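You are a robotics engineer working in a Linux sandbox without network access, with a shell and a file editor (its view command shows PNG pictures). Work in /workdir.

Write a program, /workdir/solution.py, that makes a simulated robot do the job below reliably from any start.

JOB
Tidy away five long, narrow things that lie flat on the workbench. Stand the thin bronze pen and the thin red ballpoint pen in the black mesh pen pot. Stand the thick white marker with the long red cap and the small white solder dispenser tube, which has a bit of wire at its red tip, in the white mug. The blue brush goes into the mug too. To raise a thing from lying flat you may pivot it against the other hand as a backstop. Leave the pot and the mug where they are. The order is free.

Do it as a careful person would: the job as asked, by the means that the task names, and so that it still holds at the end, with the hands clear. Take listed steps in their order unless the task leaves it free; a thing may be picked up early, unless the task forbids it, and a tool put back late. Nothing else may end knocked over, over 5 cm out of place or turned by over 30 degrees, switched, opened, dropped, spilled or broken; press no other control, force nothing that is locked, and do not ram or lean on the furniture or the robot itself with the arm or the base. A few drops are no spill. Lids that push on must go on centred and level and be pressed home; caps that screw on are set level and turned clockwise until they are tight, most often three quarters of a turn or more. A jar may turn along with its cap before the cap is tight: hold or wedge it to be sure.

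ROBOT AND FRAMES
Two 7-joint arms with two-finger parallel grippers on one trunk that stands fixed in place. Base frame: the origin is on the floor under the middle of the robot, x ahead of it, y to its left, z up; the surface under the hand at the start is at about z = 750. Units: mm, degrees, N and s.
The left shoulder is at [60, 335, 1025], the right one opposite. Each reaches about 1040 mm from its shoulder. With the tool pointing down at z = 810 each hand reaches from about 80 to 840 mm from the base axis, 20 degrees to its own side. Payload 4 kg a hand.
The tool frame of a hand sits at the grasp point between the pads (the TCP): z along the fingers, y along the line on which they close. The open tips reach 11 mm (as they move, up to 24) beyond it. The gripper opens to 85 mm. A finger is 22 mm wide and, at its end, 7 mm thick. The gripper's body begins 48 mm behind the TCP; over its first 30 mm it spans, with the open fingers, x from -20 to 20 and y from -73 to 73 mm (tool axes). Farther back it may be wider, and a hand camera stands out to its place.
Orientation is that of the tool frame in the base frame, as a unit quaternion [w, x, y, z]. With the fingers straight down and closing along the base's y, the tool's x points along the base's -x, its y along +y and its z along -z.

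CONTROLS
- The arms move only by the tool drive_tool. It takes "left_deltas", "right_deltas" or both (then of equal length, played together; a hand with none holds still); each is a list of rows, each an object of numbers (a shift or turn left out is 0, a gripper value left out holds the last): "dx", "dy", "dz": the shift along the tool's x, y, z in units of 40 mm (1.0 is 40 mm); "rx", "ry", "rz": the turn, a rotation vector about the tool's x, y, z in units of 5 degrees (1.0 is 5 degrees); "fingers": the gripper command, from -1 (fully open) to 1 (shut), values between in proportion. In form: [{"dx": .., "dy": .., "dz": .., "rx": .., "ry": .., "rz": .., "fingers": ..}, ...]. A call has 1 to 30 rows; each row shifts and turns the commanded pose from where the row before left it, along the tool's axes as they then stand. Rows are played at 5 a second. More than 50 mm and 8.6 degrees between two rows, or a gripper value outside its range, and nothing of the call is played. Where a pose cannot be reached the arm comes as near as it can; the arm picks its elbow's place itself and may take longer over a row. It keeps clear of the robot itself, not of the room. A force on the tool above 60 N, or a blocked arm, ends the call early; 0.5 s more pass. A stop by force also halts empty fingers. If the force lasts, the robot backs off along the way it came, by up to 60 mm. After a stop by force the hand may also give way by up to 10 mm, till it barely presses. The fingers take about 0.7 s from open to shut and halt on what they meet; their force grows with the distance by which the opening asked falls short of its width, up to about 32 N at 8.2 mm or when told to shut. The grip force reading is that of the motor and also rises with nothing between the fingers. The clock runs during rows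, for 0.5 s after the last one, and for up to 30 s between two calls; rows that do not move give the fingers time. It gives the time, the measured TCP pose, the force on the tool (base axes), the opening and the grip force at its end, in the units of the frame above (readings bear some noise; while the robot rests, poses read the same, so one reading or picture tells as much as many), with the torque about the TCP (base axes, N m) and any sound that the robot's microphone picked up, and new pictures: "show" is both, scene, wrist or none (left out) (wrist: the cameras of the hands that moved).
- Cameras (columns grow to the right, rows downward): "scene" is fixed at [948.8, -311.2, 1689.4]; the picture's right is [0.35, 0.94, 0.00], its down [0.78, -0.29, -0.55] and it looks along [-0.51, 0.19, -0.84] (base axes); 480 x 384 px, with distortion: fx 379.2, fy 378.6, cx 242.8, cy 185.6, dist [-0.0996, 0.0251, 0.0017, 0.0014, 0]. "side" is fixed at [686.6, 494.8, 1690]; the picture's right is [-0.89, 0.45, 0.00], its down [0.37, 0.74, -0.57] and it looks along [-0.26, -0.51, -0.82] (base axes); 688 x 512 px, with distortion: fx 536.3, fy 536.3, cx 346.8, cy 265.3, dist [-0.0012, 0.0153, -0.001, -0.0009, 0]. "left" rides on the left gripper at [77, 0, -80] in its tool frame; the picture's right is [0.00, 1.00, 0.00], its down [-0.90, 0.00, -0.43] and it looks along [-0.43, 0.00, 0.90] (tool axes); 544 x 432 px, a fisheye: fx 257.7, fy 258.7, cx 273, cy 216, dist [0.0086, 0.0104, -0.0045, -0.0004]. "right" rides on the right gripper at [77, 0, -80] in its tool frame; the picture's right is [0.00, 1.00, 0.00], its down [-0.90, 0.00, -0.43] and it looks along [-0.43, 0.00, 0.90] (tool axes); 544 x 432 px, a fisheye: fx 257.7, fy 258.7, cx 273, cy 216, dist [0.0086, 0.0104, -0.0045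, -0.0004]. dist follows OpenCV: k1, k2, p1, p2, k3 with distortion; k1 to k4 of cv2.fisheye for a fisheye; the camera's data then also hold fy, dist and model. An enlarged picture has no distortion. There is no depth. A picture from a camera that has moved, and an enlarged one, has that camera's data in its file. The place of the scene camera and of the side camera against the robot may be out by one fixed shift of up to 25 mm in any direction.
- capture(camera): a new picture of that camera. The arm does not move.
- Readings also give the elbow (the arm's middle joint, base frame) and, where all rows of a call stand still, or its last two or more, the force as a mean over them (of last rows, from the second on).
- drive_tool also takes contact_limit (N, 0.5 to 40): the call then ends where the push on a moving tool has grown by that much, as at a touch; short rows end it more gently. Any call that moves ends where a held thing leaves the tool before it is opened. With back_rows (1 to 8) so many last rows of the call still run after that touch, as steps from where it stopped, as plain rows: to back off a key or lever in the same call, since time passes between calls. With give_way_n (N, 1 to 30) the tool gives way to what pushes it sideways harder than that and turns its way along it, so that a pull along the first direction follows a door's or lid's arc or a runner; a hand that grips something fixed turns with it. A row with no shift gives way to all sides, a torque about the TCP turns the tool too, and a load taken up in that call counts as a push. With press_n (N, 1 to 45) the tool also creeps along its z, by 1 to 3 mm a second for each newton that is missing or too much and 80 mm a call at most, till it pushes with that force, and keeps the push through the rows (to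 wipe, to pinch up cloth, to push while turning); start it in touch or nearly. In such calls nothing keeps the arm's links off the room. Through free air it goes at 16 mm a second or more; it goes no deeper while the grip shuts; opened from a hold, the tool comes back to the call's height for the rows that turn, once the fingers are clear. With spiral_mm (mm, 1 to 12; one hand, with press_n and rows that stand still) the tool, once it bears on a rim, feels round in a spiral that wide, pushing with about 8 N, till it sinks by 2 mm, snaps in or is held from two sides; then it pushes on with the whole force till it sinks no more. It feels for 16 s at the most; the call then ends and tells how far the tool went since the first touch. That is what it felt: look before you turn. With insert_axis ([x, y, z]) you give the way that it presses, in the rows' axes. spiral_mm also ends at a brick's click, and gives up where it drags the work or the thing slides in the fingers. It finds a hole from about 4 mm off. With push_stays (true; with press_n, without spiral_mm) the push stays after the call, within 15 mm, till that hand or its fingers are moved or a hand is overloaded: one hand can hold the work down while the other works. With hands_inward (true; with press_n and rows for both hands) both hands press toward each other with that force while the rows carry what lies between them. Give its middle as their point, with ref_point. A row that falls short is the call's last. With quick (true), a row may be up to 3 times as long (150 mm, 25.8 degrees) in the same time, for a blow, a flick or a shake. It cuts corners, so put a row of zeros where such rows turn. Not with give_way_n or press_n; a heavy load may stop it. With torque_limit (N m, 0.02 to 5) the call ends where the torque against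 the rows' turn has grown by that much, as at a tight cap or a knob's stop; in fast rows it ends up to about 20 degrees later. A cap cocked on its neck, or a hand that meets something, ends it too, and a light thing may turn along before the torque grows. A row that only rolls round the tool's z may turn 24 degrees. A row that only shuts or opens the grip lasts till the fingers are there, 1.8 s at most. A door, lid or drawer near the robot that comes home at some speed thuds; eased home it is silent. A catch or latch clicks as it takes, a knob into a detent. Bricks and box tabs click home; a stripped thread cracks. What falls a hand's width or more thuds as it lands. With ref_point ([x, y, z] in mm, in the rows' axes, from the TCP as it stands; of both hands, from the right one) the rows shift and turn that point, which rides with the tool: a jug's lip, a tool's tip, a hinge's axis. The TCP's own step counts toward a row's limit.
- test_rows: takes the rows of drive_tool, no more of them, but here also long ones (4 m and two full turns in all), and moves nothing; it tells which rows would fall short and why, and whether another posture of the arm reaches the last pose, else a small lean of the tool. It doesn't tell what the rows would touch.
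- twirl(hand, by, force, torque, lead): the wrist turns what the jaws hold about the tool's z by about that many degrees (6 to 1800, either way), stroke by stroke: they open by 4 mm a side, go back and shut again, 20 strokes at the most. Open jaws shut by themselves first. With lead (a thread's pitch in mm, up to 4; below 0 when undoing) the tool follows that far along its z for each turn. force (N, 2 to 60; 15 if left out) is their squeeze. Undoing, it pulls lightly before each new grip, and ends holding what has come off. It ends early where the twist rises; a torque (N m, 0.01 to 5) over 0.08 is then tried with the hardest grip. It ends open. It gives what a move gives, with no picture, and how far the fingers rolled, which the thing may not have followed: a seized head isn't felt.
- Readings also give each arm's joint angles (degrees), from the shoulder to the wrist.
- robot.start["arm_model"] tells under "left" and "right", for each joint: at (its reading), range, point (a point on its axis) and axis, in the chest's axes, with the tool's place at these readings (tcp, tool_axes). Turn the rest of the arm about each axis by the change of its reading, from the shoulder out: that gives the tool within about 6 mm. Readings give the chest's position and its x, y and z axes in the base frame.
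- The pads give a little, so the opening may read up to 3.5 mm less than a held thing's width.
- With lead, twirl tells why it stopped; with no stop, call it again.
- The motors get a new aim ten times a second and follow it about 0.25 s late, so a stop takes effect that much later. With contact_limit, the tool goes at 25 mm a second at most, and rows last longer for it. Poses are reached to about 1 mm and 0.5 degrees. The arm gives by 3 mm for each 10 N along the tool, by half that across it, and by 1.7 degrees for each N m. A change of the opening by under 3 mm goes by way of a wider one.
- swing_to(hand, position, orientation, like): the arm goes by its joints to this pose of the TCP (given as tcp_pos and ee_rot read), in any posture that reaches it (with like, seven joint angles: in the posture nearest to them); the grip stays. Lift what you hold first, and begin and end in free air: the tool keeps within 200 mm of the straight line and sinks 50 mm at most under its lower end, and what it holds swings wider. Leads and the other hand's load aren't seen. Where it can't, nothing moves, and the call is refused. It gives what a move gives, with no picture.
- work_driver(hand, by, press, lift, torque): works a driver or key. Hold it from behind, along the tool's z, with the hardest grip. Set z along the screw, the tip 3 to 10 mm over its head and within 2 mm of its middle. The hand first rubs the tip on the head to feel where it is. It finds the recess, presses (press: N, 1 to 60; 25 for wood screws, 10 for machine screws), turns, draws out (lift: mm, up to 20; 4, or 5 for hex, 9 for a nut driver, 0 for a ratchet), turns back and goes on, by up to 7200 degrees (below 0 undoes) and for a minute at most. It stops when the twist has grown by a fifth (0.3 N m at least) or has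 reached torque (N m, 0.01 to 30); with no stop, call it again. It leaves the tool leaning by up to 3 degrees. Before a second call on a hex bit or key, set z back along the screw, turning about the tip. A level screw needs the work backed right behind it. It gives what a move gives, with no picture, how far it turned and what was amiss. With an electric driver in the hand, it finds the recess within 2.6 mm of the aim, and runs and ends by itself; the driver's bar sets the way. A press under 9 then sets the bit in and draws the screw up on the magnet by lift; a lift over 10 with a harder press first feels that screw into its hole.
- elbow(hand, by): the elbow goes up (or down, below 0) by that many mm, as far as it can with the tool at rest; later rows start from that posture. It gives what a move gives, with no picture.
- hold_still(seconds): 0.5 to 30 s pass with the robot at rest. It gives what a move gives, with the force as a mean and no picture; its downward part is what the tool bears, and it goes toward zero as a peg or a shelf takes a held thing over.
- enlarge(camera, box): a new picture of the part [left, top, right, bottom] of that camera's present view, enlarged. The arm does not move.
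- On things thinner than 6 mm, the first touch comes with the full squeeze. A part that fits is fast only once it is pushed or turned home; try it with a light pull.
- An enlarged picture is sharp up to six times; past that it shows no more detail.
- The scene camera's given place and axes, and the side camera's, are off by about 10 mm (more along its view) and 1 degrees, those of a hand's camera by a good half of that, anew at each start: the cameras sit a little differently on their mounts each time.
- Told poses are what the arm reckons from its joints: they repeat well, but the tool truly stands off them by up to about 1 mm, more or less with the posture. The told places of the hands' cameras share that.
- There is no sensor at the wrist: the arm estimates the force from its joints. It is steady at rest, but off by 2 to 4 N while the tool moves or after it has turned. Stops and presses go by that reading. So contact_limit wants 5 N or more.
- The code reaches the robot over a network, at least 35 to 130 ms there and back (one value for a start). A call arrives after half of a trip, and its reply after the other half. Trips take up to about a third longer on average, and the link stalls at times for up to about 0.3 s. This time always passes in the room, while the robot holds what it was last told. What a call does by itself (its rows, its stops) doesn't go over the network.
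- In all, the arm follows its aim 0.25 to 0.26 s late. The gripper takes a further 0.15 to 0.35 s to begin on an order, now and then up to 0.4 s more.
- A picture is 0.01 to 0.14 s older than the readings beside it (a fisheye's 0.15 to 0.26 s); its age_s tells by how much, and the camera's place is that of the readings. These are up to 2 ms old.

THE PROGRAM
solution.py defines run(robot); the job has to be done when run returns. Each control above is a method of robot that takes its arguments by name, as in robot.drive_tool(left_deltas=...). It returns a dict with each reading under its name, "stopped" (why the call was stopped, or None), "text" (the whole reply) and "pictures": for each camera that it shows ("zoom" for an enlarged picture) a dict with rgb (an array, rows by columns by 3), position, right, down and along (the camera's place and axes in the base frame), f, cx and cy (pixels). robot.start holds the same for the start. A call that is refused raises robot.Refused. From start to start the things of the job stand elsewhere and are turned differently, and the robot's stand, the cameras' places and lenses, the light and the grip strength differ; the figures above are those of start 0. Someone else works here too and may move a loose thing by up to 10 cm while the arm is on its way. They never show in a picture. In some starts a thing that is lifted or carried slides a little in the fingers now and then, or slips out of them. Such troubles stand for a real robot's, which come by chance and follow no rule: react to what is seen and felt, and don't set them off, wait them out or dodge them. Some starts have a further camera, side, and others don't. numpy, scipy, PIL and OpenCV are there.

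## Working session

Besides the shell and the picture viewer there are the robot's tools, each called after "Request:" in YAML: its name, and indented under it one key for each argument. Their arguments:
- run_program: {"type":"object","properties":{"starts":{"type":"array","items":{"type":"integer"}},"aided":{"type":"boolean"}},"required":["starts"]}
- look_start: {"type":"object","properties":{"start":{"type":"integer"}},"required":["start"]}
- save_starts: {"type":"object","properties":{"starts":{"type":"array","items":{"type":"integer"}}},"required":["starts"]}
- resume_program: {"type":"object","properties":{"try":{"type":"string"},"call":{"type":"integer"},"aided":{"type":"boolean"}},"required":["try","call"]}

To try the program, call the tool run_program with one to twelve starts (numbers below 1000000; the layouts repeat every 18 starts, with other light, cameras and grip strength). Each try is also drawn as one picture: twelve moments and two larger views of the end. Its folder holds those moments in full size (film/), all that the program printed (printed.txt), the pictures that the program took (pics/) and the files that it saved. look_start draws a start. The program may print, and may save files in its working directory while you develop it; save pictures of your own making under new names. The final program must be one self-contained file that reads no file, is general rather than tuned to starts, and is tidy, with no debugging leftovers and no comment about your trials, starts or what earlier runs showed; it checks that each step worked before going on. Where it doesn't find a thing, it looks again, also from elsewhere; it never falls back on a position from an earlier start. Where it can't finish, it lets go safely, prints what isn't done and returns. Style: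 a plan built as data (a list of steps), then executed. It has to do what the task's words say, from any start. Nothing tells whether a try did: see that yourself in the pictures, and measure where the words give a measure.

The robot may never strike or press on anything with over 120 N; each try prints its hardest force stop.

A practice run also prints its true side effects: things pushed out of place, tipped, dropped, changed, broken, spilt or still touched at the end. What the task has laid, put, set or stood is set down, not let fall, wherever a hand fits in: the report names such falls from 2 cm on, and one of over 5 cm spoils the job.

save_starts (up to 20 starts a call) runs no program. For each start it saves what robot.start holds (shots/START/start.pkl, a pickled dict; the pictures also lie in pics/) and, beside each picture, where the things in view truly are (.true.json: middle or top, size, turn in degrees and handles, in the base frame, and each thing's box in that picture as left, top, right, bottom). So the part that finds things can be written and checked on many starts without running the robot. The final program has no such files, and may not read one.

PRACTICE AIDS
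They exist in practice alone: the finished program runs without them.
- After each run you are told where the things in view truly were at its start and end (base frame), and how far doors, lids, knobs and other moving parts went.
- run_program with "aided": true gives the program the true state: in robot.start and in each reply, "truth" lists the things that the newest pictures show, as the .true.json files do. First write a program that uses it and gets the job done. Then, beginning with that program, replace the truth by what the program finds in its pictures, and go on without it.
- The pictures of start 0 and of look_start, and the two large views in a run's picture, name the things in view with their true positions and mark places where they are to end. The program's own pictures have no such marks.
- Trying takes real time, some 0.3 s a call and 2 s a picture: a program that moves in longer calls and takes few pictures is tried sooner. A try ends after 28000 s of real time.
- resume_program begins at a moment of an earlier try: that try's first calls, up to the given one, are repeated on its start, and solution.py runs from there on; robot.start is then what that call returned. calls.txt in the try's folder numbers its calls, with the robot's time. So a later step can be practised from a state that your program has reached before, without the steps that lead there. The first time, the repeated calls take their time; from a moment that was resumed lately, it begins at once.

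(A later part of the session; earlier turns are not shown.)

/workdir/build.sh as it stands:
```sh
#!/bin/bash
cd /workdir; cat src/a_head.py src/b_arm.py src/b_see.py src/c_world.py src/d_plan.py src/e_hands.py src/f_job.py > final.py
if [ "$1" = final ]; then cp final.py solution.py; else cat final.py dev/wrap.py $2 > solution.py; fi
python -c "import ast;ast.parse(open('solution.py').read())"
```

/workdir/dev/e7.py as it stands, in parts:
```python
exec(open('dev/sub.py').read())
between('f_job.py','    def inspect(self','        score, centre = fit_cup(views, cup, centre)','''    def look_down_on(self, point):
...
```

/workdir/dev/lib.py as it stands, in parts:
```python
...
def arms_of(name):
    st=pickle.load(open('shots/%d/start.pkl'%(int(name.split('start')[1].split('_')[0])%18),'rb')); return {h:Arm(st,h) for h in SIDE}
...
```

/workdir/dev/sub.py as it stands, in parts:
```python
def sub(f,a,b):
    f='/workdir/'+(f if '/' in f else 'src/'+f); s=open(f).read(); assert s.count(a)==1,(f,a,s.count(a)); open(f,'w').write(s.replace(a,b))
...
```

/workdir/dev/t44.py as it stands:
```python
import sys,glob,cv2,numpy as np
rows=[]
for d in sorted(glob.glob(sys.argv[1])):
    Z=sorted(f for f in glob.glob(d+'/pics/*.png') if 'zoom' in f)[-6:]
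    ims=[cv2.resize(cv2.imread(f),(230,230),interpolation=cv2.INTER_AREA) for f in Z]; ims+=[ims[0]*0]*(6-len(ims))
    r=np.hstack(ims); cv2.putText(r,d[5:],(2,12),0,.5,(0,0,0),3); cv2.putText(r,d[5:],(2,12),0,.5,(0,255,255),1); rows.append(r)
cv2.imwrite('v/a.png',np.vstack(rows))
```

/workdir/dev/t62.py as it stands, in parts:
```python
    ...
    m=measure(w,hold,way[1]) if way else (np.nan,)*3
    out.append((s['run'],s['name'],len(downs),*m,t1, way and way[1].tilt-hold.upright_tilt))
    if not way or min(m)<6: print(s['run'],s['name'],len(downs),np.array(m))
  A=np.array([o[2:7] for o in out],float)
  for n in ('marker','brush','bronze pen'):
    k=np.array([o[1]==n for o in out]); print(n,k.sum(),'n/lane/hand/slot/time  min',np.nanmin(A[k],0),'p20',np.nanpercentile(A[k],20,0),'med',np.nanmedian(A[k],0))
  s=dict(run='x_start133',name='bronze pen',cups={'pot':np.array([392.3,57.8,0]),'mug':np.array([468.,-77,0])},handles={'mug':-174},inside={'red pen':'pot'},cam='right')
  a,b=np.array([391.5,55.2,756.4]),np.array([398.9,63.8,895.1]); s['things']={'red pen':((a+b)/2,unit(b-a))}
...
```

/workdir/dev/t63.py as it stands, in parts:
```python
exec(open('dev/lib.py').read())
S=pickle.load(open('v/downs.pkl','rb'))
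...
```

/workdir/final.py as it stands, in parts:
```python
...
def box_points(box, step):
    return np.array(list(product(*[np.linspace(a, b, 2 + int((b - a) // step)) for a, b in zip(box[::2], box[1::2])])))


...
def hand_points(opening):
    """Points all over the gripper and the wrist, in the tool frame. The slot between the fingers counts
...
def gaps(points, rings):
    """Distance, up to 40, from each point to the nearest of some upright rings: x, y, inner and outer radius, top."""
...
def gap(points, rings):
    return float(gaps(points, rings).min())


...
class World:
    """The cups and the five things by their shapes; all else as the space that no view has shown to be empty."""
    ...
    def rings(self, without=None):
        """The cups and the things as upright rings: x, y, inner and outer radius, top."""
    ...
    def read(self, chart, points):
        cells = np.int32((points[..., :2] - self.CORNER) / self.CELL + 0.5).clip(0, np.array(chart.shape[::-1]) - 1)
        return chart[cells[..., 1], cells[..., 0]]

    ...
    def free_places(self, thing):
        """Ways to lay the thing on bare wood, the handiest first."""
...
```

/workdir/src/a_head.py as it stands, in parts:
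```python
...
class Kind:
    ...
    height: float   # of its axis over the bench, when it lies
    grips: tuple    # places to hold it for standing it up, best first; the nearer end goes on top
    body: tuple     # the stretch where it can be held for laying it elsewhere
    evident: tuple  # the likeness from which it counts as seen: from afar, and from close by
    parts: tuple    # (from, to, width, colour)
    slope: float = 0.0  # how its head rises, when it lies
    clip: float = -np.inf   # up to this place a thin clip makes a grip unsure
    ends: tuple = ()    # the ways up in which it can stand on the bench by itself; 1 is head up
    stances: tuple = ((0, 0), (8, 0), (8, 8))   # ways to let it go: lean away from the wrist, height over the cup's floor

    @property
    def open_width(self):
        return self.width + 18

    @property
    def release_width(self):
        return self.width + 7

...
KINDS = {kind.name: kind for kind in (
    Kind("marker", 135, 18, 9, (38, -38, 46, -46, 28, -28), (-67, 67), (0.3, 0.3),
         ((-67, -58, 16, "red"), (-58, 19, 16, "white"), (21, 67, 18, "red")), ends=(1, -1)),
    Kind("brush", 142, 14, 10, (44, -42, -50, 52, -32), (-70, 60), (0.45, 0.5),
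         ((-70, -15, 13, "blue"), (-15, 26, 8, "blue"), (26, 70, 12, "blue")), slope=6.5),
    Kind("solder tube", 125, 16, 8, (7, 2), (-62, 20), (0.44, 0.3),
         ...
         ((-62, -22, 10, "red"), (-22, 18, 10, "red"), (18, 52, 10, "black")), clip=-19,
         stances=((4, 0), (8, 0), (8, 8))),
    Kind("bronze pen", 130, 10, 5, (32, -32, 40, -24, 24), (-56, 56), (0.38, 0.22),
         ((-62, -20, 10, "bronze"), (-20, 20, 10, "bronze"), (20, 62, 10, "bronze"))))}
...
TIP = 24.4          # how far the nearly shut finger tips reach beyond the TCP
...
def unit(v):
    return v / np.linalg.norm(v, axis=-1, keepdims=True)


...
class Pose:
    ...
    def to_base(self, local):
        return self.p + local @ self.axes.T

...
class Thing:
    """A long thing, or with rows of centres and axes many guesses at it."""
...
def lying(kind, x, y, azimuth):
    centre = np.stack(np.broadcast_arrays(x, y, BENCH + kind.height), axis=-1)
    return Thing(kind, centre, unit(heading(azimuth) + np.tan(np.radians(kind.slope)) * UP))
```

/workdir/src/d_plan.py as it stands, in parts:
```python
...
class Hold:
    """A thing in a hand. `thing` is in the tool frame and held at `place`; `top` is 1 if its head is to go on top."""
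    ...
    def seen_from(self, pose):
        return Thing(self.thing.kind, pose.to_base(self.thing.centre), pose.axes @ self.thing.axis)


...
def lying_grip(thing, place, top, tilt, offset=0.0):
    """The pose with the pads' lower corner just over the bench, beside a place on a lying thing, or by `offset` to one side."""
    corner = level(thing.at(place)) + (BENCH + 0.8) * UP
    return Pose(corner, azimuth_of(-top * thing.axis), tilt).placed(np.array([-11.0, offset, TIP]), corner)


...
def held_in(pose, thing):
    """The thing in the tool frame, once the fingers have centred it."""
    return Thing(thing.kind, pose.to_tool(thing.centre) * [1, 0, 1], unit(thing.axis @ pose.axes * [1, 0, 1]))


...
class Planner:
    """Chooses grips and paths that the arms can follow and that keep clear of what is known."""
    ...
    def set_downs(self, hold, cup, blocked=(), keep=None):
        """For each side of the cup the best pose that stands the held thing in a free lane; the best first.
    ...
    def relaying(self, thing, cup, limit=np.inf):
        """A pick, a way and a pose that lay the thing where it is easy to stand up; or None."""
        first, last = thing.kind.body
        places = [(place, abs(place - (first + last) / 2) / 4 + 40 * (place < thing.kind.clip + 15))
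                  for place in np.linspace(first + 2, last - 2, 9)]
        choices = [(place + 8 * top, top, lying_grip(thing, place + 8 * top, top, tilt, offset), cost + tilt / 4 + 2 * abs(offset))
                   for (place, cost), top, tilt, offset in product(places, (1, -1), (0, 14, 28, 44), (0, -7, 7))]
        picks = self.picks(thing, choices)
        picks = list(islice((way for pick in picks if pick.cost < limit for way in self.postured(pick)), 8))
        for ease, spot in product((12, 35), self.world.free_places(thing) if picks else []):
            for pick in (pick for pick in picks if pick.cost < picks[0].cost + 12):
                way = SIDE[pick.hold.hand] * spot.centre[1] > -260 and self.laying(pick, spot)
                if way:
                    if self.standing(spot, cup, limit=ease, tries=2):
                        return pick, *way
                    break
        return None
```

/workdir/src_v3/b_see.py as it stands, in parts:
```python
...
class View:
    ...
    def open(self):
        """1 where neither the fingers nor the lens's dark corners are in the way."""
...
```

```bash
cd /workdir && ./build.sh final && grep -v "upright\|^ *$" runs/022_start133/printed.txt | cut -c1-170 | head -120
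```

```text
   find mug 0.54 [468.3 -78.1] [-0.6 -1.1]
   find pot 0.65 [391.   58.1] [ 1.  -0.9]
   find marker 0.17 h9 [ 393.  -340.2] -85 [ -94.  -263.2  -67. ]
   find brush 0.35 h10 [ 364.7 -406.8] 86 [ -97.3 -307.8  -58. ]
   find brush 0.34 h6.5 [ 356.1 -401.6] -95 [-105.9 -302.6  -61.5]
   find brush 0.26 h4 [706.2 576.7] -78 [244.2 675.7 -64. ]
   find solder tube 0.30 h8 [ 381.7 -276.8] -167 [ -87.3 -197.8  -64. ]
   find red pen 0.32 h5 [ 419.2 -529.9] 102 [  30.2 -587.9  -70. ]
   find bronze pen 0.63 h5 [ 666.9 -427.6] 47 [3.9 2.4 0. ]
   find marker 0.17 h9 [ 392.6 -341.5] -85 [ -94.4 -264.5  -67. ]
   find brush 0.30 h10 [ 364.3 -412.1] 86 [ -97.7 -313.1  -58. ]
   find brush 0.30 h6.5 [ 563.1 -185.3] -120 [101.1 -86.3 -61.5]
   find brush 0.26 h4 [706.  576.5] -78 [244.  675.5 -64. ]
   find solder tube 0.29 h8 [ 383.3 -277. ] -167 [ -85.7 -198.   -64. ]
   find red pen 0.29 h5 [ 419.1 -529.7] 102 [  30.1 -587.7  -70. ]
   inspect mug 0.66 [-0.8  0.5] [-1.4 -0.6]
      in solder tube 0.38 lean 21 [ 5.6  3.6 -3.7]
   inspect mug 0.67 [ 0.  -0.5] [-1.4 -1.1]
      in solder tube 0.38 lean 16 [-4.3  5.7 -1.8]
      in marker 0.35 lean 5 [ 0.6 -1.9  1.3]
      in marker 0.43 lean 6 [-0.5 -0.1  1.1]
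   inspect mug 0.66 [0.  0.2] [-1.4 -0.9]
      in marker 0.44 lean 8 [-2.   0.9  0.9]
      in solder tube 0.40 lean 15 [ 3.7 -5.6 -1.8]
      in brush 0.66 lean 18 [ 3.2 -2.7  9.5]
      in brush 0.66 lean 18 [ 3.4 -3.2  9.7]
   inspect pot 0.78 [-1.5  0.2] [-0.5 -0.8]
      in red pen 0.42 lean 4 [-2.8  0.   0.9]
The step ('stand', 'bronze pen', 'pot') broke off: there is no way to get at the bronze pen
   inspect mug 0.66 [0. 0.] [-1.4 -0.9]
      in marker 0.44 lean 7 [-3.8 -0.4  1. ]
      in brush 0.60 lean 17 [ 4.9 -3.9 10.1]
      in solder tube 0.36 lean 15 [-4.2  6.4 -1.7]
   inspect pot 0.78 [0.2 0. ] [-0.4 -0.8]
      in red pen 0.43 lean 5 [-2.6  0.8  0.8]
   find mug 0.56 [468.5 -78.6] [-0.4 -1.5]
   find pot 0.63 [391.   58.2] [ 1.  -0.8]
   find bronze pen 0.61 h5 [ 666.5 -428. ] -133 [3.5 2.  0. ]
[917] call 156 TAKE bronze pen right place 8 top 1 tilt 0 az 47 cost 6
   confirm 0.61 by 1.3 [2.8 1.1 0. ]
   confirm 0.43 by 0.6 [2.4 1.1 0. ]
   grip 10.4 z 775.2
[961] LAY [694.1 -47.9 775.2] 45
[968] call 177 TAKE bronze pen right place 32 top 1 tilt 44 az 45 cost 4
   come_over mug 0.00 [0. 0.] [-0.4 -1.5]
   confirm_cup mug 0.58 [ 0.  -0.6] [-0.4 -2.1]
   confirm 0.50 by 1.1 [3.  0.4 0. ]
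   confirm 0.43 by 1.0 [ 2.6 -0.4  0. ]
   grip 10.4 z 776.0
   held 0.64 slide 0 turn -0.7 open 10.4 [ 0.3  0.3 -1.6]
   confirm_cup pot 0.68 [-1.5  2.5] [-0.6  1.7]
   down az -45 lean 7 foot [ 20.  -7. 763.] lane 6.7 hand 2.8
   inspect pot 0.74 [-0.3  0. ] [0.1 0.7]
      in red pen 0.66 lean 16 [1.9 0.1 2.4]
      in bronze pen 0.62 lean 26 [-3.   3.3 -0.5]
Done: the marker stands in the mug.
Done: the brush stands in the mug.
Done: the solder tube stands in the mug.
Done: the red pen stands in the pot.
Done: the bronze pen stands in the pot.
END [1055] calls 227 cpu 335 MB 371
```

```bash
cd /workdir && cat > dev/t64.py <<'E'
exec(open('dev/lib.py').read())
SLOT=box_points((-11,11,0,0,-48,TIP),6)
rng=np.random.default_rng(0)
def measure(w,hold,end):
    R=w.rings(without=hold.thing.name)
    return (gaps(hold.seen_from(end).spine,R)-hold.thing.kind.radii).min(),gap(end.to_base(hand_points(hold.thing.kind.release_width)),R),gap(end.to_base(SLOT),R),end.to_base(hold.foot)[2]-755,end.tilt-hold.upright_tilt
cases=[]
for k in range(6):
    c=np.array([391.,57,0]); a=c+np.r_[rng.normal(0,2.5,2),755]; u=unit(np.r_[rng.normal(0,.04,2),1]); cases.append((c,Thing(KINDS['red pen'],a+71*u,u)))
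for stances in eval(sys.argv[1]):
  kind=replace(KINDS['bronze pen'],stances=stances); print(stances)
  for place,tilt in ((32,52),(32,44),(40,52),(40,44)):
    rows=[]
    for c,red in cases:
        w=World(); w.cups={'pot':c}; w.things={'red pen':red}; w.inside={'red pen':'pot'}; pl=Planner(arms_of('x_start133'),w)
        pen=lying(kind,695.,-49.,45.); g=lying_grip(pen,place,1,tilt); hold=Hold('right',held_in(g,pen),place,1)
        t0=time.time(); downs=pl.set_downs(hold,'pot'); t0=time.time()-t0
        rows.append((len(downs),*(np.median([measure(w,hold,d) for d in downs],axis=0) if downs else [np.nan]*5),t0))
    rows=np.array(rows); print('  ',place,tilt,'n',rows[:,0],'lane/hand/slot/height/lean/time',np.nanmedian(rows[:,1:],0))
E
export OMP_NUM_THREADS=1; timeout 550 python dev/t64.py "[((0,0),(8,0),(8,8)),((0,0),(8,0),(0,8),(8,8)),((0,0),(8,0),(0,8),(0,14))]" 2>&1 | grep -v Warn
```

```text
((0, 0), (8, 0), (8, 8))
   32 52 n [ 0.  4.  0. 10.  0.  0.] lane/hand/slot/height/lean/time [ 7.3  4.5 10.1  8.   8.   0.6]
   32 44 n [ 0.  4.  0. 12.  0.  0.] lane/hand/slot/height/lean/time [7.7 3.2 8.9 6.  8.  0.6]
   40 52 n [ 0.  4.  4. 18.  0.  3.] lane/hand/slot/height/lean/time [10.   2.2  7.2  0.   4.   0.6]
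   40 44 n [ 0.  4.  7. 18.  0.  6.] lane/hand/slot/height/lean/time [10.2  3.7  7.1  0.   4.   0.8]
((0, 0), (8, 0), (0, 8), (8, 8))
   32 52 n [ 0.  4.  4. 12.  0.  3.] lane/hand/slot/height/lean/time [9.5 2.5 7.2 8.  4.  0.8]
   32 44 n [ 0.  4.  7. 12.  0.  6.] lane/hand/slot/height/lean/time [9.7 3.7 5.5 8.  4.  1.2]
   40 52 n [23. 20. 19. 20. 22. 19.] lane/hand/slot/height/lean/time [10.   7.5  7.9  8.   0.   0.8]
   40 44 n [23. 20. 20. 19. 22. 19.] lane/hand/slot/height/lean/time [10.   5.2  8.2  8.   0.   0.9]
((0, 0), (8, 0), (0, 8), (0, 14))
   32 52 n [23. 20. 20. 19. 22. 19.] lane/hand/slot/height/lean/time [10.   5.5  7.  14.   0.   0.8]
   32 44 n [23. 20. 20. 19. 22. 19.] lane/hand/slot/height/lean/time [10.   3.4  7.3 14.   0.   0.8]
   40 52 n [23. 20. 19. 18. 22. 19.] lane/hand/slot/height/lean/time [10.   7.5  7.9  8.   0.   0.6]
   40 44 n [23. 20. 20. 19. 22. 19.] lane/hand/slot/height/lean/time [10.   8.2 11.5 11.   0.   0.9]
```

```bash
cd /workdir && python - <<'E'
exec(open('dev/sub.py').read())
sub('a_head.py','''    stances: tuple = ((0, 0), (8, 0), (8, 8))   # ways to let it go: lean away from the wrist, height over the cup's floor
''','''    # Ways to let it go: the lean away from the wrist, and the height over the cup's floor.
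    stances: tuple = ((0, 0), (8, 0), (0, 8), (8, 8))
''')
sub('a_head.py','stances=((4, 0), (8, 0), (8, 8))),','stances=((4, 0), (8, 0), (0, 8), (8, 8))),')
sub('a_head.py','(32, -32, 40, -24, 24)','(32, -32, 40, -40, 24, -24)')
sub('d_plan.py','''        for ease, spot in product((12, 35), self.world.free_places(thing) if picks else []):''','''        for (ease, tries), spot in product(((12, 2), (35, 8)), self.world.free_places(thing) if picks else []):''')
sub('d_plan.py','limit=ease, tries=2)','ease, tries)')
E
sed -i 's/way and way\[1\].tilt-hold.upright_tilt))/way and way[1].to_base(hold.foot)[2]-BENCH-CUPS[cup].floor-1))/; s/A=np.array(\[o\[2:7\]/A=np.array([o[2:8]/; s/np.nanmedian(A\[k\],0))/np.nanmedian(A[k],0),"raised",(A[k,-1]>1).sum())/' dev/t62.py
export OMP_NUM_THREADS=1; timeout 550 python dev/t62.py | tail -5; ./build.sh dev
```

```text
marker 25 n/lane/hand/slot/time  min [24.   3.5  4.7  8.5  0.2  0. ] p20 [24.   4.   9.6 15.4  0.2  0. ] med [24.   6.1 10.3 16.8  0.3  0. ] raised 4
brush 23 n/lane/hand/slot/time  min [11.  -1.   2.4  3.1  0.3  0. ] p20 [15.   4.3  4.2  6.2  0.5  0. ] med [21.   6.5  8.  10.5  0.8  0. ] raised 2
bronze pen 26 n/lane/hand/slot/time  min [18.   7.4  3.1  5.9  0.5  0. ] p20 [21.   9.8  4.3 10.   1.2  0. ] med [23.5 10.   5.3 12.   1.3  0. ] raised 1
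6 (Pose(p=array([369.6,  42.1, 870.9]), azimuth=195.0, tilt=np.float64(-38.0)), array([6.2, 3. , 8.6]))
6 (Pose(p=array([369.6,  42.1, 870.9]), azimuth=195.0, tilt=np.float64(-38.0)), array([6.2, 3. , 8.6]))
```

Request:
resume_program:
  try: "021_start133"
  call: 318
  aided: true

```text
start 133: the program ran to its end; ended at 969 s after 190 calls; force stops 0; side effects: none; picture: runs/023_start133/film.png
truly, at the start (base frame, mm): bronze pen middle [663.0, -430.0, 755.0], turned -43.0 degrees; pen pot middle [390.0, 59.0, 799.0], turned 36.0 degrees; pen middle [300.0, 106.0, 755.0], turned -98.0 degrees; antistatic brush middle [535.0, 468.0, 756.0], turned 77.0 degrees; mug middle [450.0, -79.0, 799.0], turned -174.0 degrees; marker pen middle [350.0, 282.0, 759.0], turned -136.0 degrees; solder wire dispenser middle [448.0, 140.0, 758.0], turned -90.0 degrees; leather desk pad middle [474.0, -138.0, 751.0], turned -179.0 degrees; debug adapter middle [516.0, -213.0, 766.0], turned 180.0 degrees; red hook-up wire middle [468.0, -286.0, 784.0]; blue hook-up wire middle [463.0, -284.0, 782.0]; black hook-up wire middle [470.0, -287.0, 781.0]; ribbon cable middle [514.0, -254.0, 768.0], turned to 0.0 degrees (shut 0.0, open 80.0); orange hook-up wire middle [475.0, -288.0, 778.0]; teal hook-up wire middle [478.0, -289.0, 775.0]; ribbon cable middle [522.0, -276.0, 772.0], turned to 0.0 degrees (shut 0.0, open 80.0)
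truly, at the end (base frame, mm): bronze pen middle [385.0, 62.0, 809.0], turned -5.0 degrees; pen pot middle [388.0, 59.0, 799.0], turned 34.0 degrees; pen middle [405.0, 71.0, 822.0], turned 36.0 degrees; antistatic brush middle [462.0, -99.0, 818.0], turned -62.0 degrees; mug middle [450.0, -79.0, 799.0], turned -174.0 degrees; marker pen middle [487.0, -77.0, 826.0], turned 10.0 degrees; solder wire dispenser middle [469.0, -79.0, 822.0], turned 171.0 degrees; probe needle seven middle [367.0, -491.0, 789.0], slid to -0.0 (shut 0.0, open 12.0); probe needle six middle [383.0, -495.0, 790.0], slid to -0.0 (shut 0.0, open 12.0); probe needle five middle [391.0, -494.0, 789.0], slid to -0.0 (shut 0.0, open 12.0); red test lead middle [352.0, -626.0, 759.0]; test lead clip middle [436.0, -515.0, 797.0], turned 176.0 degrees; probe needle three middle [420.0, -506.0, 790.0], slid to 0.0 (shut 0.0, open 4.0); needle post seven middle [381.0, -454.0, 787.0], turned to 0.0 degrees (shut 0.0, open 25.0); probe needle two middle [438.0, -506.0, 790.0], slid to 0.0 (shut 0.0, open 4.0); needle post six middle [395.0, -455.0, 787.0], turned to 0.0 degrees (shut 0.0, open 25.0)
truly, parts that move: ribbon cable turns from 0 (shut) to 80 (open) degrees: 0 at the start, 0 to 0 on the way, 0 at the end; ribbon cable turns from 0 (shut) to 80 (open) degrees: 0 at the start, 0 to 0 on the way, 0 at the end; probe needle seven slides from 0 (shut) to 12 (open) mm: -0 at the start, -0 to -0 on the way, -0 at the end; probe needle six slides from 0 (shut) to 12 (open) mm: -0 at the start, -0 to -0 on the way, -0 at the end; probe needle five slides from 0 (shut) to 12 (open) mm: -0 at the start, -0 to -0 on the way, -0 at the end; probe needle three slides from 0 (shut) to 4 (open)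 mm: 0 at the start, 0 to 0 on the way, 0 at the end; needle post seven turns from 0 (shut) to 25 (open) degrees: 0 at the start, 0 to 0 on the way, 0 at the end; needle post six turns from 0 (shut) to 25 (open) degrees: 0 at the start, 0 to 0 on the way, 0 at the end
```

```bash
cd /workdir && ./build.sh final && grep -v "upright\|^ *$" runs/023_start133/printed.txt | cut -c1-170 | sed -n '26,80p'; python dev/t44.py 'runs/021_*'
```

```text
      in brush 0.65 lean 17 [ 3.7 -2.7  9.9]
   inspect pot 0.77 [-0.9 -0.2] [ 0.5 -0.6]
      in red pen 0.40 lean 5 [4.3 2.3 0.7]
[803] call 105 TAKE bronze pen right place 6 top -1 tilt 0 az 47 cost 5
   confirm 0.60 by 0.4 [2.7 1.3 0. ]
   confirm 0.38 by 0.5 [2.3 1.4 0. ]
   grip 10.4 z 775.2
[840] LAY [ 705.3 -413.3  775.2] 135
[847] call 122 TAKE bronze pen right place 32 top 1 tilt 44 az -45 cost 4
   confirm 0.69 by 0.7 [-1.6  1.4  0. ]
   confirm 0.60 by 3.6 [ 1.1 -1.   0. ]
   grip 10.4 z 776.0
   held 0.80 slide 0 turn 0.8 open 10.4 [ 0.  -0.2  1. ]
   confirm_cup pot 0.73 [0.3 1.7] [0.8 1.2]
   down az -90 lean 9 foot [ -4. -23. 755.] lane 3.5 hand 2.2
   inspect pot 0.72 [-3.1 -0.8] [-0.2  0.4]
      in red pen 0.62 lean 17 [ 2.7 -1.4  0.9]
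      in bronze pen 0.68 lean 34 [ 0.3  5.2 -0.3]
   inspect mug 0.67 [0.2 1.2] [-0.8  0.4]
      in marker 0.40 lean 9 [-3.4  2.   0.7]
      in brush 0.61 lean 19 [ 2.8 -1.3  8.9]
      in solder tube 0.33 lean 7 [0.6 3.4 0. ]
   inspect pot 0.73 [0. 0.] [-0.2  0.4]
      in red pen 0.61 lean 13 [3.7 1.3 2.3]
      in bronze pen 0.66 lean 34 [ 0.3  5.5 -0.2]
Done: the marker stands in the mug.
Done: the brush stands in the mug.
Done: the solder tube stands in the mug.
Done: the red pen stands in the pot.
Done: the bronze pen stands in the pot.
END [969] calls 190 cpu 191 MB 324
```

View /workdir/v/a.png

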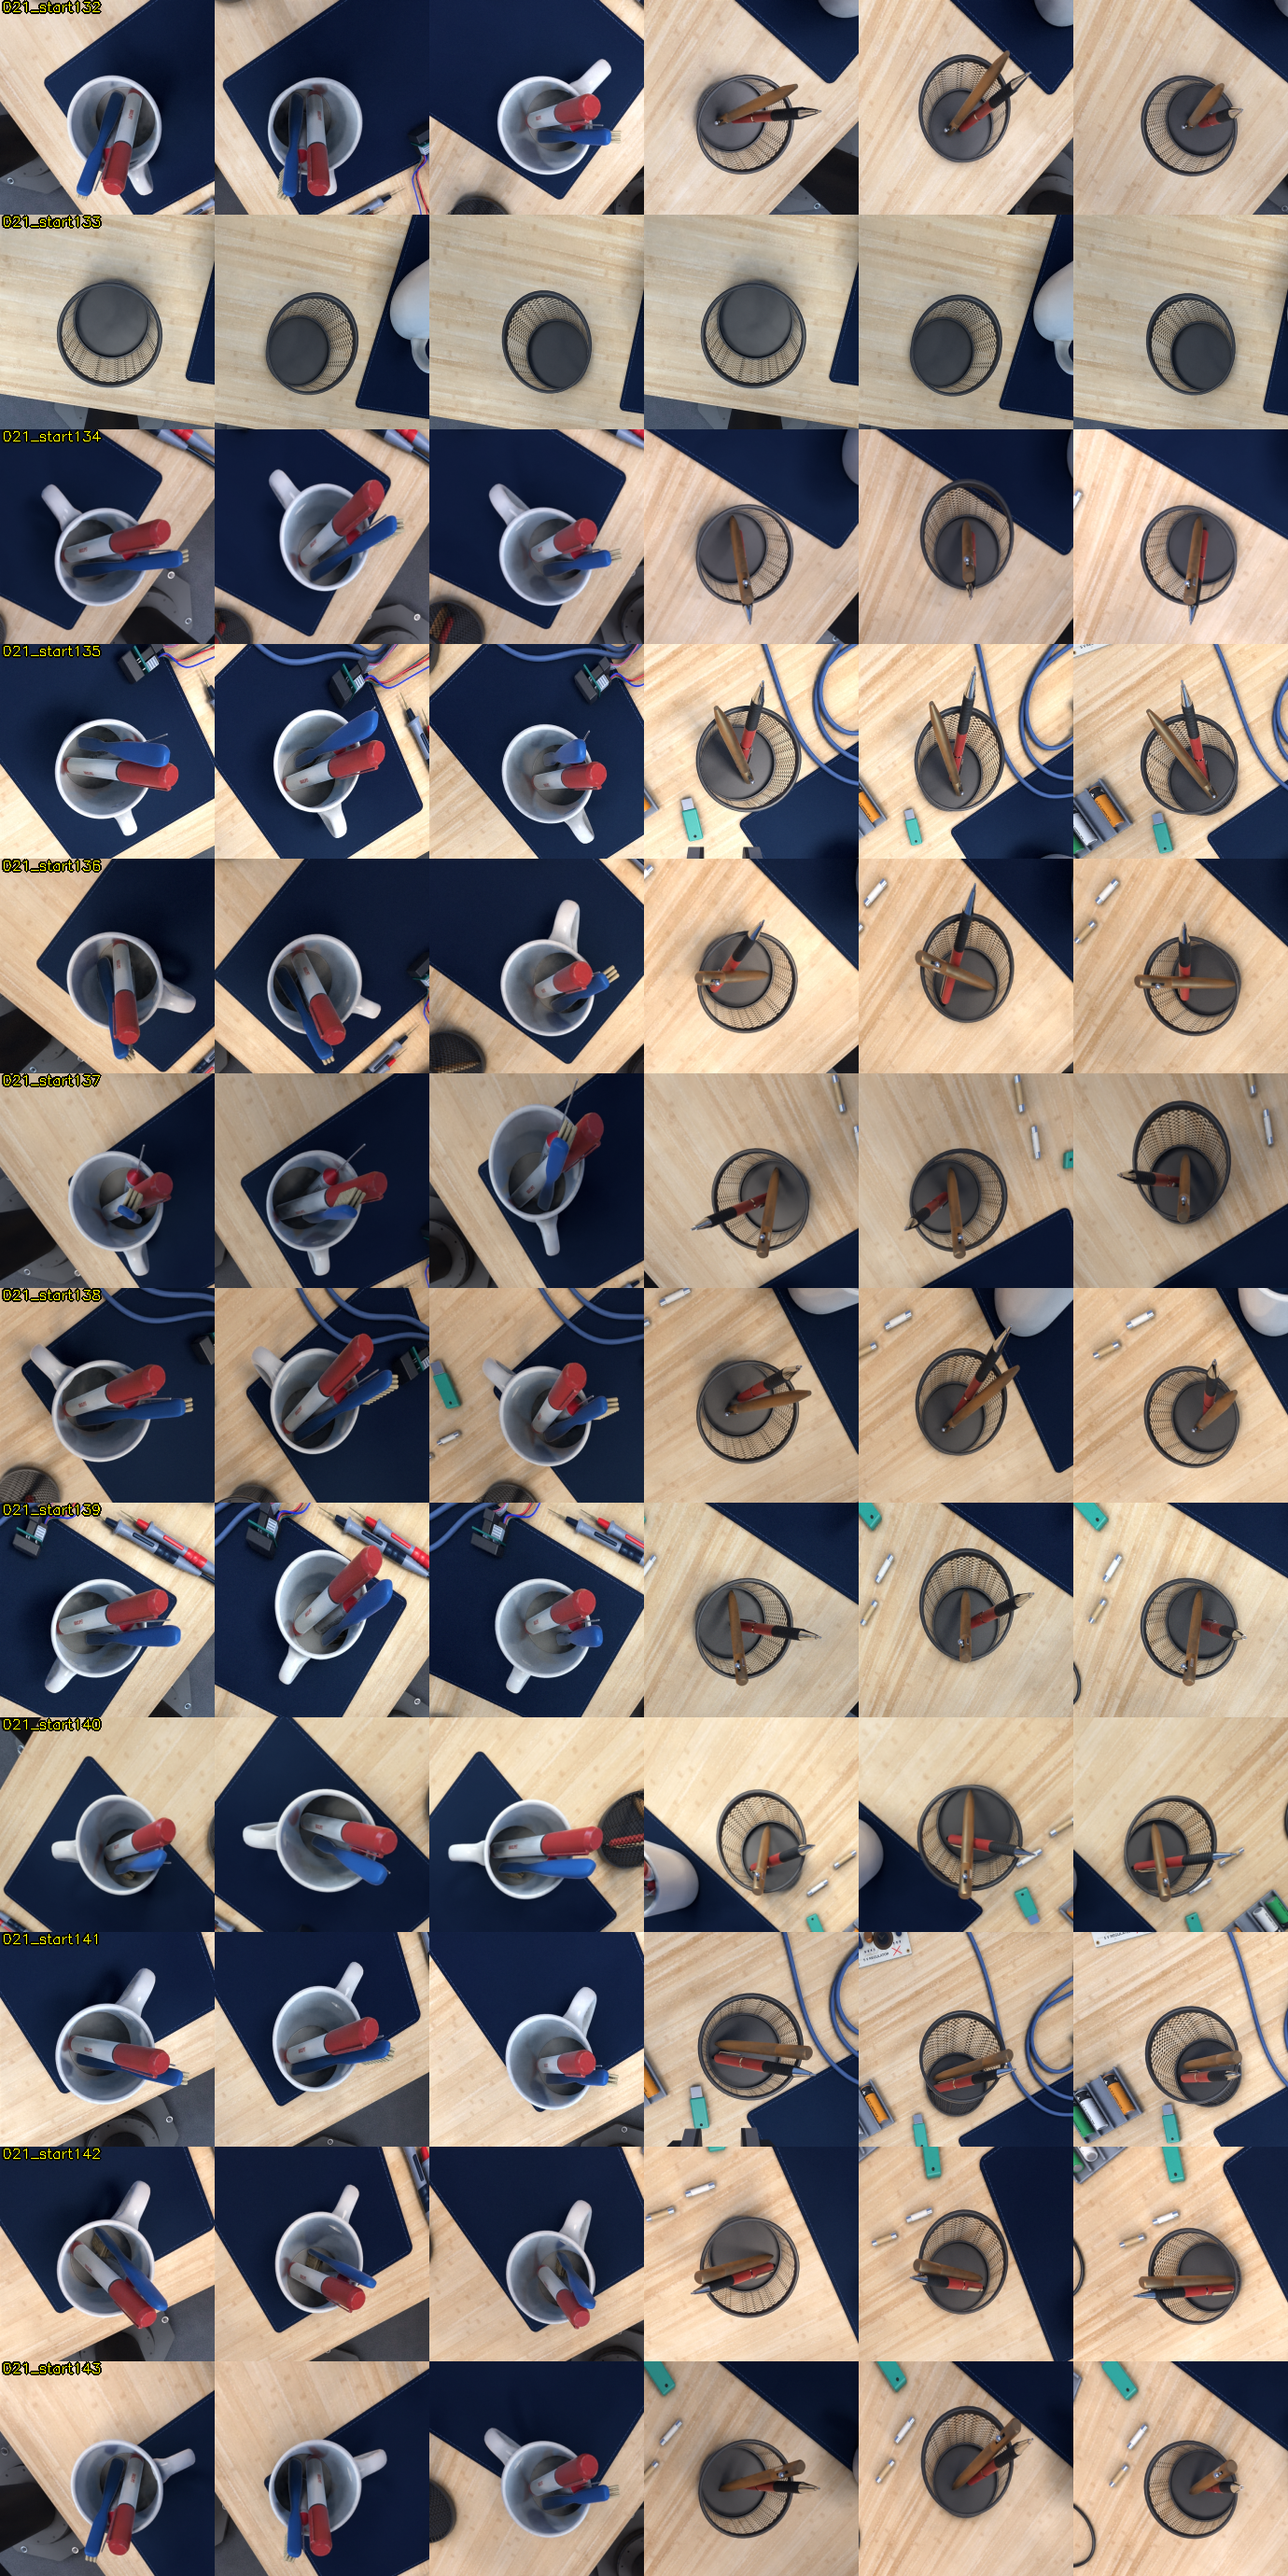

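```bash
cd /workdir && ./build.sh final && cp -r src src_v7 && cp solution.py solution_v7.py && md5sum solution.py && diff solution.py solution_v6.py; grep -c "pickle\|open(" solution.py
```

```text
38205d4702c57555177e69b8aa430f82  solution.py
43,44c43
<     # Ways to let it go: the lean away from the wrist, and the height over the cup's floor.
<     stances: tuple = ((0, 0), (8, 0), (0, 8), (8, 8))
---
>     stances: tuple = ((0, 0), (8, 0), (8, 8))   # ways to let it go: lean away from the wrist, height over the cup's floor
83d81
< # What goes into a cup first is let go leaning, so that it settles at the rim and leaves room for the rest.
93,95c91,92
<          ((-62, -22, 10, "red"), (-22, 18, 10, "red"), (18, 52, 10, "black")), clip=-19,
<          stances=((4, 0), (8, 0), (0, 8), (8, 8))),
<     Kind("bronze pen", 130, 10, 5, (32, -32, 40, -40, 24, -24), (-56, 56), (0.38, 0.22),
---
>          ((-62, -22, 10, "red"), (-22, 18, 10, "red"), (18, 52, 10, "black")), clip=-19),
>     Kind("bronze pen", 130, 10, 5, (32, -32, 40, -24, 24), (-56, 56), (0.38, 0.22),
356,358c353,354
<     """Points all over the gripper and the wrist, in the tool frame. The slot between the fingers counts
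<     as solid: another thing that got into it could stick there."""
<     parts = [box_points(box, 12) for box in [*hand_boxes(opening), (-11, 11, 0, 0, -48, TIP)]]
---
>     """Points all over the gripper and the wrist, in the tool frame."""
>     parts = [box_points(box, 12) for box in hand_boxes(opening)]
1098c1094
<         for (ease, tries), spot in product(((12, 2), (35, 8)), self.world.free_places(thing) if picks else []):
---
>         for ease, spot in product((12, 35), self.world.free_places(thing) if picks else []):
1102c1098
<                     if self.standing(spot, cup, ease, tries):
---
>                     if self.standing(spot, cup, limit=ease, tries=2):
0
```

Request:
run_program:
  starts: [144,145,146,147,148,149,150,151,152,153,154,155]

```text
start 144: the program ran to its end; ended at 592 s after 338 calls; force stops 0; side effects: none; picture: runs/024_start144/film.png
truly, at the start (base frame, mm): bronze pen middle [664.0, -430.0, 755.0], turned -43.0 degrees; pen pot middle [517.0, 60.0, 799.0], turned 142.0 degrees; pen middle [330.0, 65.0, 755.0], turned 161.0 degrees; antistatic brush middle [360.0, 183.0, 756.0], turned -1.0 degrees; mug middle [379.0, -78.0, 799.0], turned 167.0 degrees; marker pen middle [350.0, 340.0, 759.0], turned -63.0 degrees; solder wire dispenser middle [448.0, 140.0, 758.0], turned -90.0 degrees; soldering iron cord middle [671.0, 262.0, 757.0]; cartridge fuse middle [595.0, 100.0, 753.0], turned -11.0 degrees; cartridge fuse middle [595.0, 50.0, 753.0], turned -11.0 degrees; soldering iron middle [778.0, 361.0, 794.0], turned -90.0 degrees; rechargeable battery middle [700.0, 105.0, 760.0], turned 90.0 degrees; leather desk pad middle [475.0, -138.0, 751.0], turned -179.0 degrees; fume extractor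 switch middle [803.0, 437.0, 883.0], turned to -12.0 degrees (shut -12.0, open 12.0); rechargeable battery middle [700.0, 85.0, 760.0], turned 90.0 degrees; blue hook-up wire middle [463.0, -283.0, 782.0]
truly, at the end (base frame, mm): bronze pen middle [512.0, 62.0, 809.0], turned 13.0 degrees; pen pot middle [516.0, 62.0, 799.0], turned 141.0 degrees; pen middle [521.0, 75.0, 816.0], turned 36.0 degrees; antistatic brush middle [415.0, -86.0, 818.0], turned -6.0 degrees; mug middle [379.0, -78.0, 799.0], turned 167.0 degrees; marker pen middle [406.0, -66.0, 826.0], turned -115.0 degrees; solder wire dispenser middle [415.0, -96.0, 820.0], turned 170.0 degrees; probe needle seven middle [368.0, -491.0, 789.0], slid to -0.0 (shut 0.0, open 12.0); probe needle six middle [383.0, -495.0, 790.0], slid to -0.0 (shut 0.0, open 12.0); probe needle five middle [392.0, -494.0, 789.0], slid to -0.0 (shut 0.0, open 12.0); red test lead middle [352.0, -625.0, 759.0]; test lead clip middle [436.0, -514.0, 797.0], turned 176.0 degrees; probe needle three middle [420.0, -506.0, 790.0], slid to 0.0 (shut 0.0, open 4.0); needle post seven middle [381.0, -454.0, 787.0], turned to 0.0 degrees (shut 0.0, open 25.0); needle post six middle [395.0, -455.0, 787.0], turned to 0.0 degrees (shut 0.0, open 25.0); needle post five middle [409.0, -455.0, 787.0], turned to 0.0 degrees (shut 0.0, open 25.0)
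truly, parts that move: fume extractor switch turns from -12 (shut) to 12 (open) degrees: -12 at the start, -12 to -12 on the way, -12 at the end; ribbon cable turns from 0 (shut) to 80 (open) degrees: -0 at the start, -0 to -0 on the way, 0 at the end; ribbon cable turns from 0 (shut) to 80 (open) degrees: -0.2 at the start, -0.2 to -0.2 on the way, -0.2 at the end; ribbon cable turns from 0 (shut) to 80 (open) degrees: 0.1 at the start, 0.1 to 0.2 on the way, 0.2 at the end; ribbon cable turns from 0 (shut) to 80 (open) degrees: -0.1 at the start, -0.1 to -0.1 on the way, -0.1 at the end; ribbon cable turns from 0 (shut) to 80 (open) degrees: -0 at the start, -0 to -0 on the way, -0 at the end; ribbon cable turns from 0 (shut) to 80 (open) degrees: -0 at the start, -0 to -0 on the way, 0 at the end; ribbon cable turns from 0 (shut) to 80 (open) degrees: 0 at the start, 0 to 0 on the way, 0 at the end
Done: the marker stands in the mug.
Done: the brush stands in the mug.
Done: the solder tube stands in the mug.
Done: the red pen stands in the pot.
Done: the bronze pen stands in the pot.

start 145: the program ran to its end; ended at 948 s after 476 calls; force stops 0; side effects: none; picture: runs/024_start145/film.png
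truly, at the start (base frame, mm): bronze pen middle [713.0, -480.0, 755.0], turned -43.0 degrees; pen pot middle [463.0, -15.0, 799.0], turned 64.0 degrees; pen middle [351.0, -26.0, 755.0], turned 89.0 degrees; antistatic brush middle [479.0, 235.0, 756.0], turned -111.0 degrees; mug middle [517.0, -156.0, 799.0], turned -80.0 degrees; marker pen middle [377.0, 200.0, 759.0], turned -57.0 degrees; solder wire dispenser middle [498.0, 90.0, 758.0], turned -90.0 degrees; red hook-up wire middle [518.0, -336.0, 784.0]; blue hook-up wire middle [513.0, -334.0, 782.0]; black hook-up wire middle [520.0, -337.0, 781.0]; black test probe middle [460.0, -317.0, 756.0], turned -85.0 degrees; red test probe middle [431.0, -330.0, 756.0], turned -87.0 degrees; orange hook-up wire middle [525.0, -338.0, 778.0]; teal hook-up wire middle [528.0, -339.0, 775.0]; leather desk pad middle [524.0, -188.0, 751.0], turned -179.0 degrees; debug adapter middle [566.0, -263.0, 766.0], turned 180.0 degrees
truly, at the end (base frame, mm): bronze pen middle [469.0, -20.0, 809.0], turned 147.0 degrees; pen pot middle [462.0, -16.0, 799.0], turned 63.0 degrees; pen middle [452.0, -31.0, 819.0], turned -120.0 degrees; antistatic brush middle [494.0, -148.0, 818.0], turned -109.0 degrees; mug middle [517.0, -156.0, 799.0], turned -80.0 degrees; marker pen middle [511.0, -143.0, 824.0], turned -117.0 degrees; solder wire dispenser middle [502.0, -158.0, 820.0], turned 170.0 degrees; probe needle seven middle [417.0, -541.0, 789.0], slid to -0.0 (shut 0.0, open 12.0); probe needle six middle [433.0, -545.0, 790.0], slid to -0.0 (shut 0.0, open 12.0); probe needle five middle [441.0, -544.0, 789.0], slid to -0.0 (shut 0.0, open 12.0); needle post seven middle [431.0, -504.0, 787.0], turned to 0.0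 degrees (shut 0.0, open 25.0); needle post six middle [445.0, -505.0, 787.0], turned to 0.0 degrees (shut 0.0, open 25.0); probe needle three middle [470.0, -556.0, 790.0], slid to 0.0 (shut 0.0, open 4.0); test lead clip middle [486.0, -565.0, 797.0], turned 176.0 degrees; red test lead middle [402.0, -676.0, 759.0]; needle post five middle [459.0, -506.0, 787.0], turned to 0.0 degrees (shut 0.0, open 25.0)
truly, parts that move: ribbon cable turns from 0 (shut) to 80 (open) degrees: 0.1 at the start, 0.1 to 0.2 on the way, 0.2 at the end; ribbon cable turns from 0 (shut) to 80 (open) degrees: -0.1 at the start, -0.1 to -0.1 on the way, -0.1 at the end; ribbon cable turns from 0 (shut) to 80 (open) degrees: -0 at the start, -0 to -0 on the way, -0 at the end; ribbon cable turns from 0 (shut) to 80 (open) degrees: -0.2 at the start, -0.2 to -0.2 on the way, -0.2 at the end; ribbon cable turns from 0 (shut) to 80 (open) degrees: 0 at the start, 0 to 0 on the way, 0 at the end; ribbon cable turns from 0 (shut) to 80 (open) degrees: -0 at the start, -0 to -0 on the way, 0 at the end; ribbon cable turns from 0 (shut) to 80 (open) degrees: 0 at the start, 0 to 0 on the way, 0 at the end; probe needle seven slides from 0 (shut) to 12 (open) mm: -0 at the start, -0 to -0 on the way, -0 at the end
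Trying again: the left hand did not get there: stopped in row 3 (left hand): the held thing left the tool; the commanded pose is now the measured one
Trying again: the marker is not in the fingers
Done: the marker stands in the mug.
Done: the brush stands in the mug.
Not sure: the solder tube was let go in the mug, but could not be seen there.
Done: the red pen stands in the pot.
Done: the bronze pen stands in the pot.

start 146: the program ran to its end; ended at 844 s after 444 calls; force stops 0; side effects: none; picture: runs/024_start146/film.png
truly, at the start (base frame, mm): bronze pen middle [713.0, -430.0, 755.0], turned -43.0 degrees; pen pot middle [576.0, 39.0, 799.0], turned 7.0 degrees; pen middle [355.0, 73.0, 755.0], turned -78.0 degrees; antistatic brush middle [565.0, 235.0, 756.0], turned -46.0 degrees; mug middle [519.0, -89.0, 799.0], turned -85.0 degrees; marker pen middle [429.0, 255.0, 759.0], turned 125.0 degrees; solder wire dispenser middle [498.0, 140.0, 758.0], turned -90.0 degrees; red hook-up wire middle [518.0, -286.0, 784.0]; blue hook-up wire middle [513.0, -284.0, 782.0]; black hook-up wire middle [520.0, -287.0, 781.0]; orange hook-up wire middle [525.0, -288.0, 778.0]; teal hook-up wire middle [528.0, -289.0, 775.0]; black test probe middle [460.0, -267.0, 756.0], turned -85.0 degrees; red test probe middle [431.0, -280.0, 756.0], turned -87.0 degrees; debug adapter middle [566.0, -213.0, 766.0], turned 180.0 degrees; ribbon cable middle [564.0, -237.0, 766.0], turned to -0.0 degrees (shut 0.0, open 80.0)
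truly, at the end (base frame, mm): bronze pen middle [579.0, 46.0, 809.0], turned 168.0 degrees; pen pot middle [577.0, 39.0, 799.0], turned 7.0 degrees; pen middle [596.0, 27.0, 822.0], turned -28.0 degrees; antistatic brush middle [523.0, -60.0, 821.0], turned -145.0 degrees; mug middle [519.0, -89.0, 799.0], turned -85.0 degrees; marker pen middle [521.0, -86.0, 826.0], turned -80.0 degrees; solder wire dispenser middle [535.0, -56.0, 820.0], turned 12.0 degrees; probe needle seven middle [417.0, -491.0, 789.0], slid to -0.0 (shut 0.0, open 12.0); probe needle six middle [433.0, -495.0, 790.0], slid to -0.0 (shut 0.0, open 12.0); red test lead middle [402.0, -626.0, 759.0]; probe needle five middle [441.0, -494.0, 789.0], slid to -0.0 (shut 0.0, open 12.0); probe needle three middle [470.0, -506.0, 790.0], slid to 0.0 (shut 0.0, open 4.0); needle post seven middle [431.0, -454.0, 787.0], turned to 0.0 degrees (shut 0.0, open 25.0); test lead clip middle [486.0, -515.0, 797.0], turned 176.0 degrees; needle post six middle [445.0, -455.0, 787.0], turned to 0.0 degrees (shut 0.0, open 25.0); probe needle two middle [488.0, -506.0, 790.0], slid to 0.0 (shut 0.0, open 4.0)
truly, parts that move: ribbon cable turns from 0 (shut) to 80 (open) degrees: -0 at the start, -0.2 to -0 on the way, 0 at the end; needle point one turns from 0 (shut) to -6 (open) degrees: 0.2 at the start, 0.2 to 0.2 on the way, 0.2 at the end; needle point two turns from 0 (shut) to -6 (open) degrees: 0.2 at the start, 0.2 to 0.2 on the way, 0.2 at the end; needle point three turns from 0 (shut) to -6 (open) degrees: 0.2 at the start, 0.2 to 0.2 on the way, 0.2 at the end; needle post one turns from 0 (shut) to 9 (open) degrees: 0 at the start, 0 to 0 on the way, 0 at the end; ribbon cable turns from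 0 (shut) to 80 (open) degrees: 0.1 at the start, 0.1 to 0.2 on the way, 0.2 at the end; ribbon cable turns from 0 (shut) to 80 (open) degrees: -0.1 at the start, -0.1 to -0.1 on the way, -0.1 at the end; ribbon cable turns from 0 (shut) to 80 (open) degrees: -0 at the start, -0 to -0 on the way, 0 at the end
Trying again: the solder tube is not in the fingers
Trying again: the marker is not where it was
Done: the marker stands in the mug.
Done: the brush stands in the mug.
Done: the solder tube stands in the mug.
Done: the red pen stands in the pot.
Done: the bronze pen stands in the pot.

start 147: the program ran to its end; ended at 767 s after 395 calls; force stops 0; side effects: none; picture: runs/024_start147/film.png
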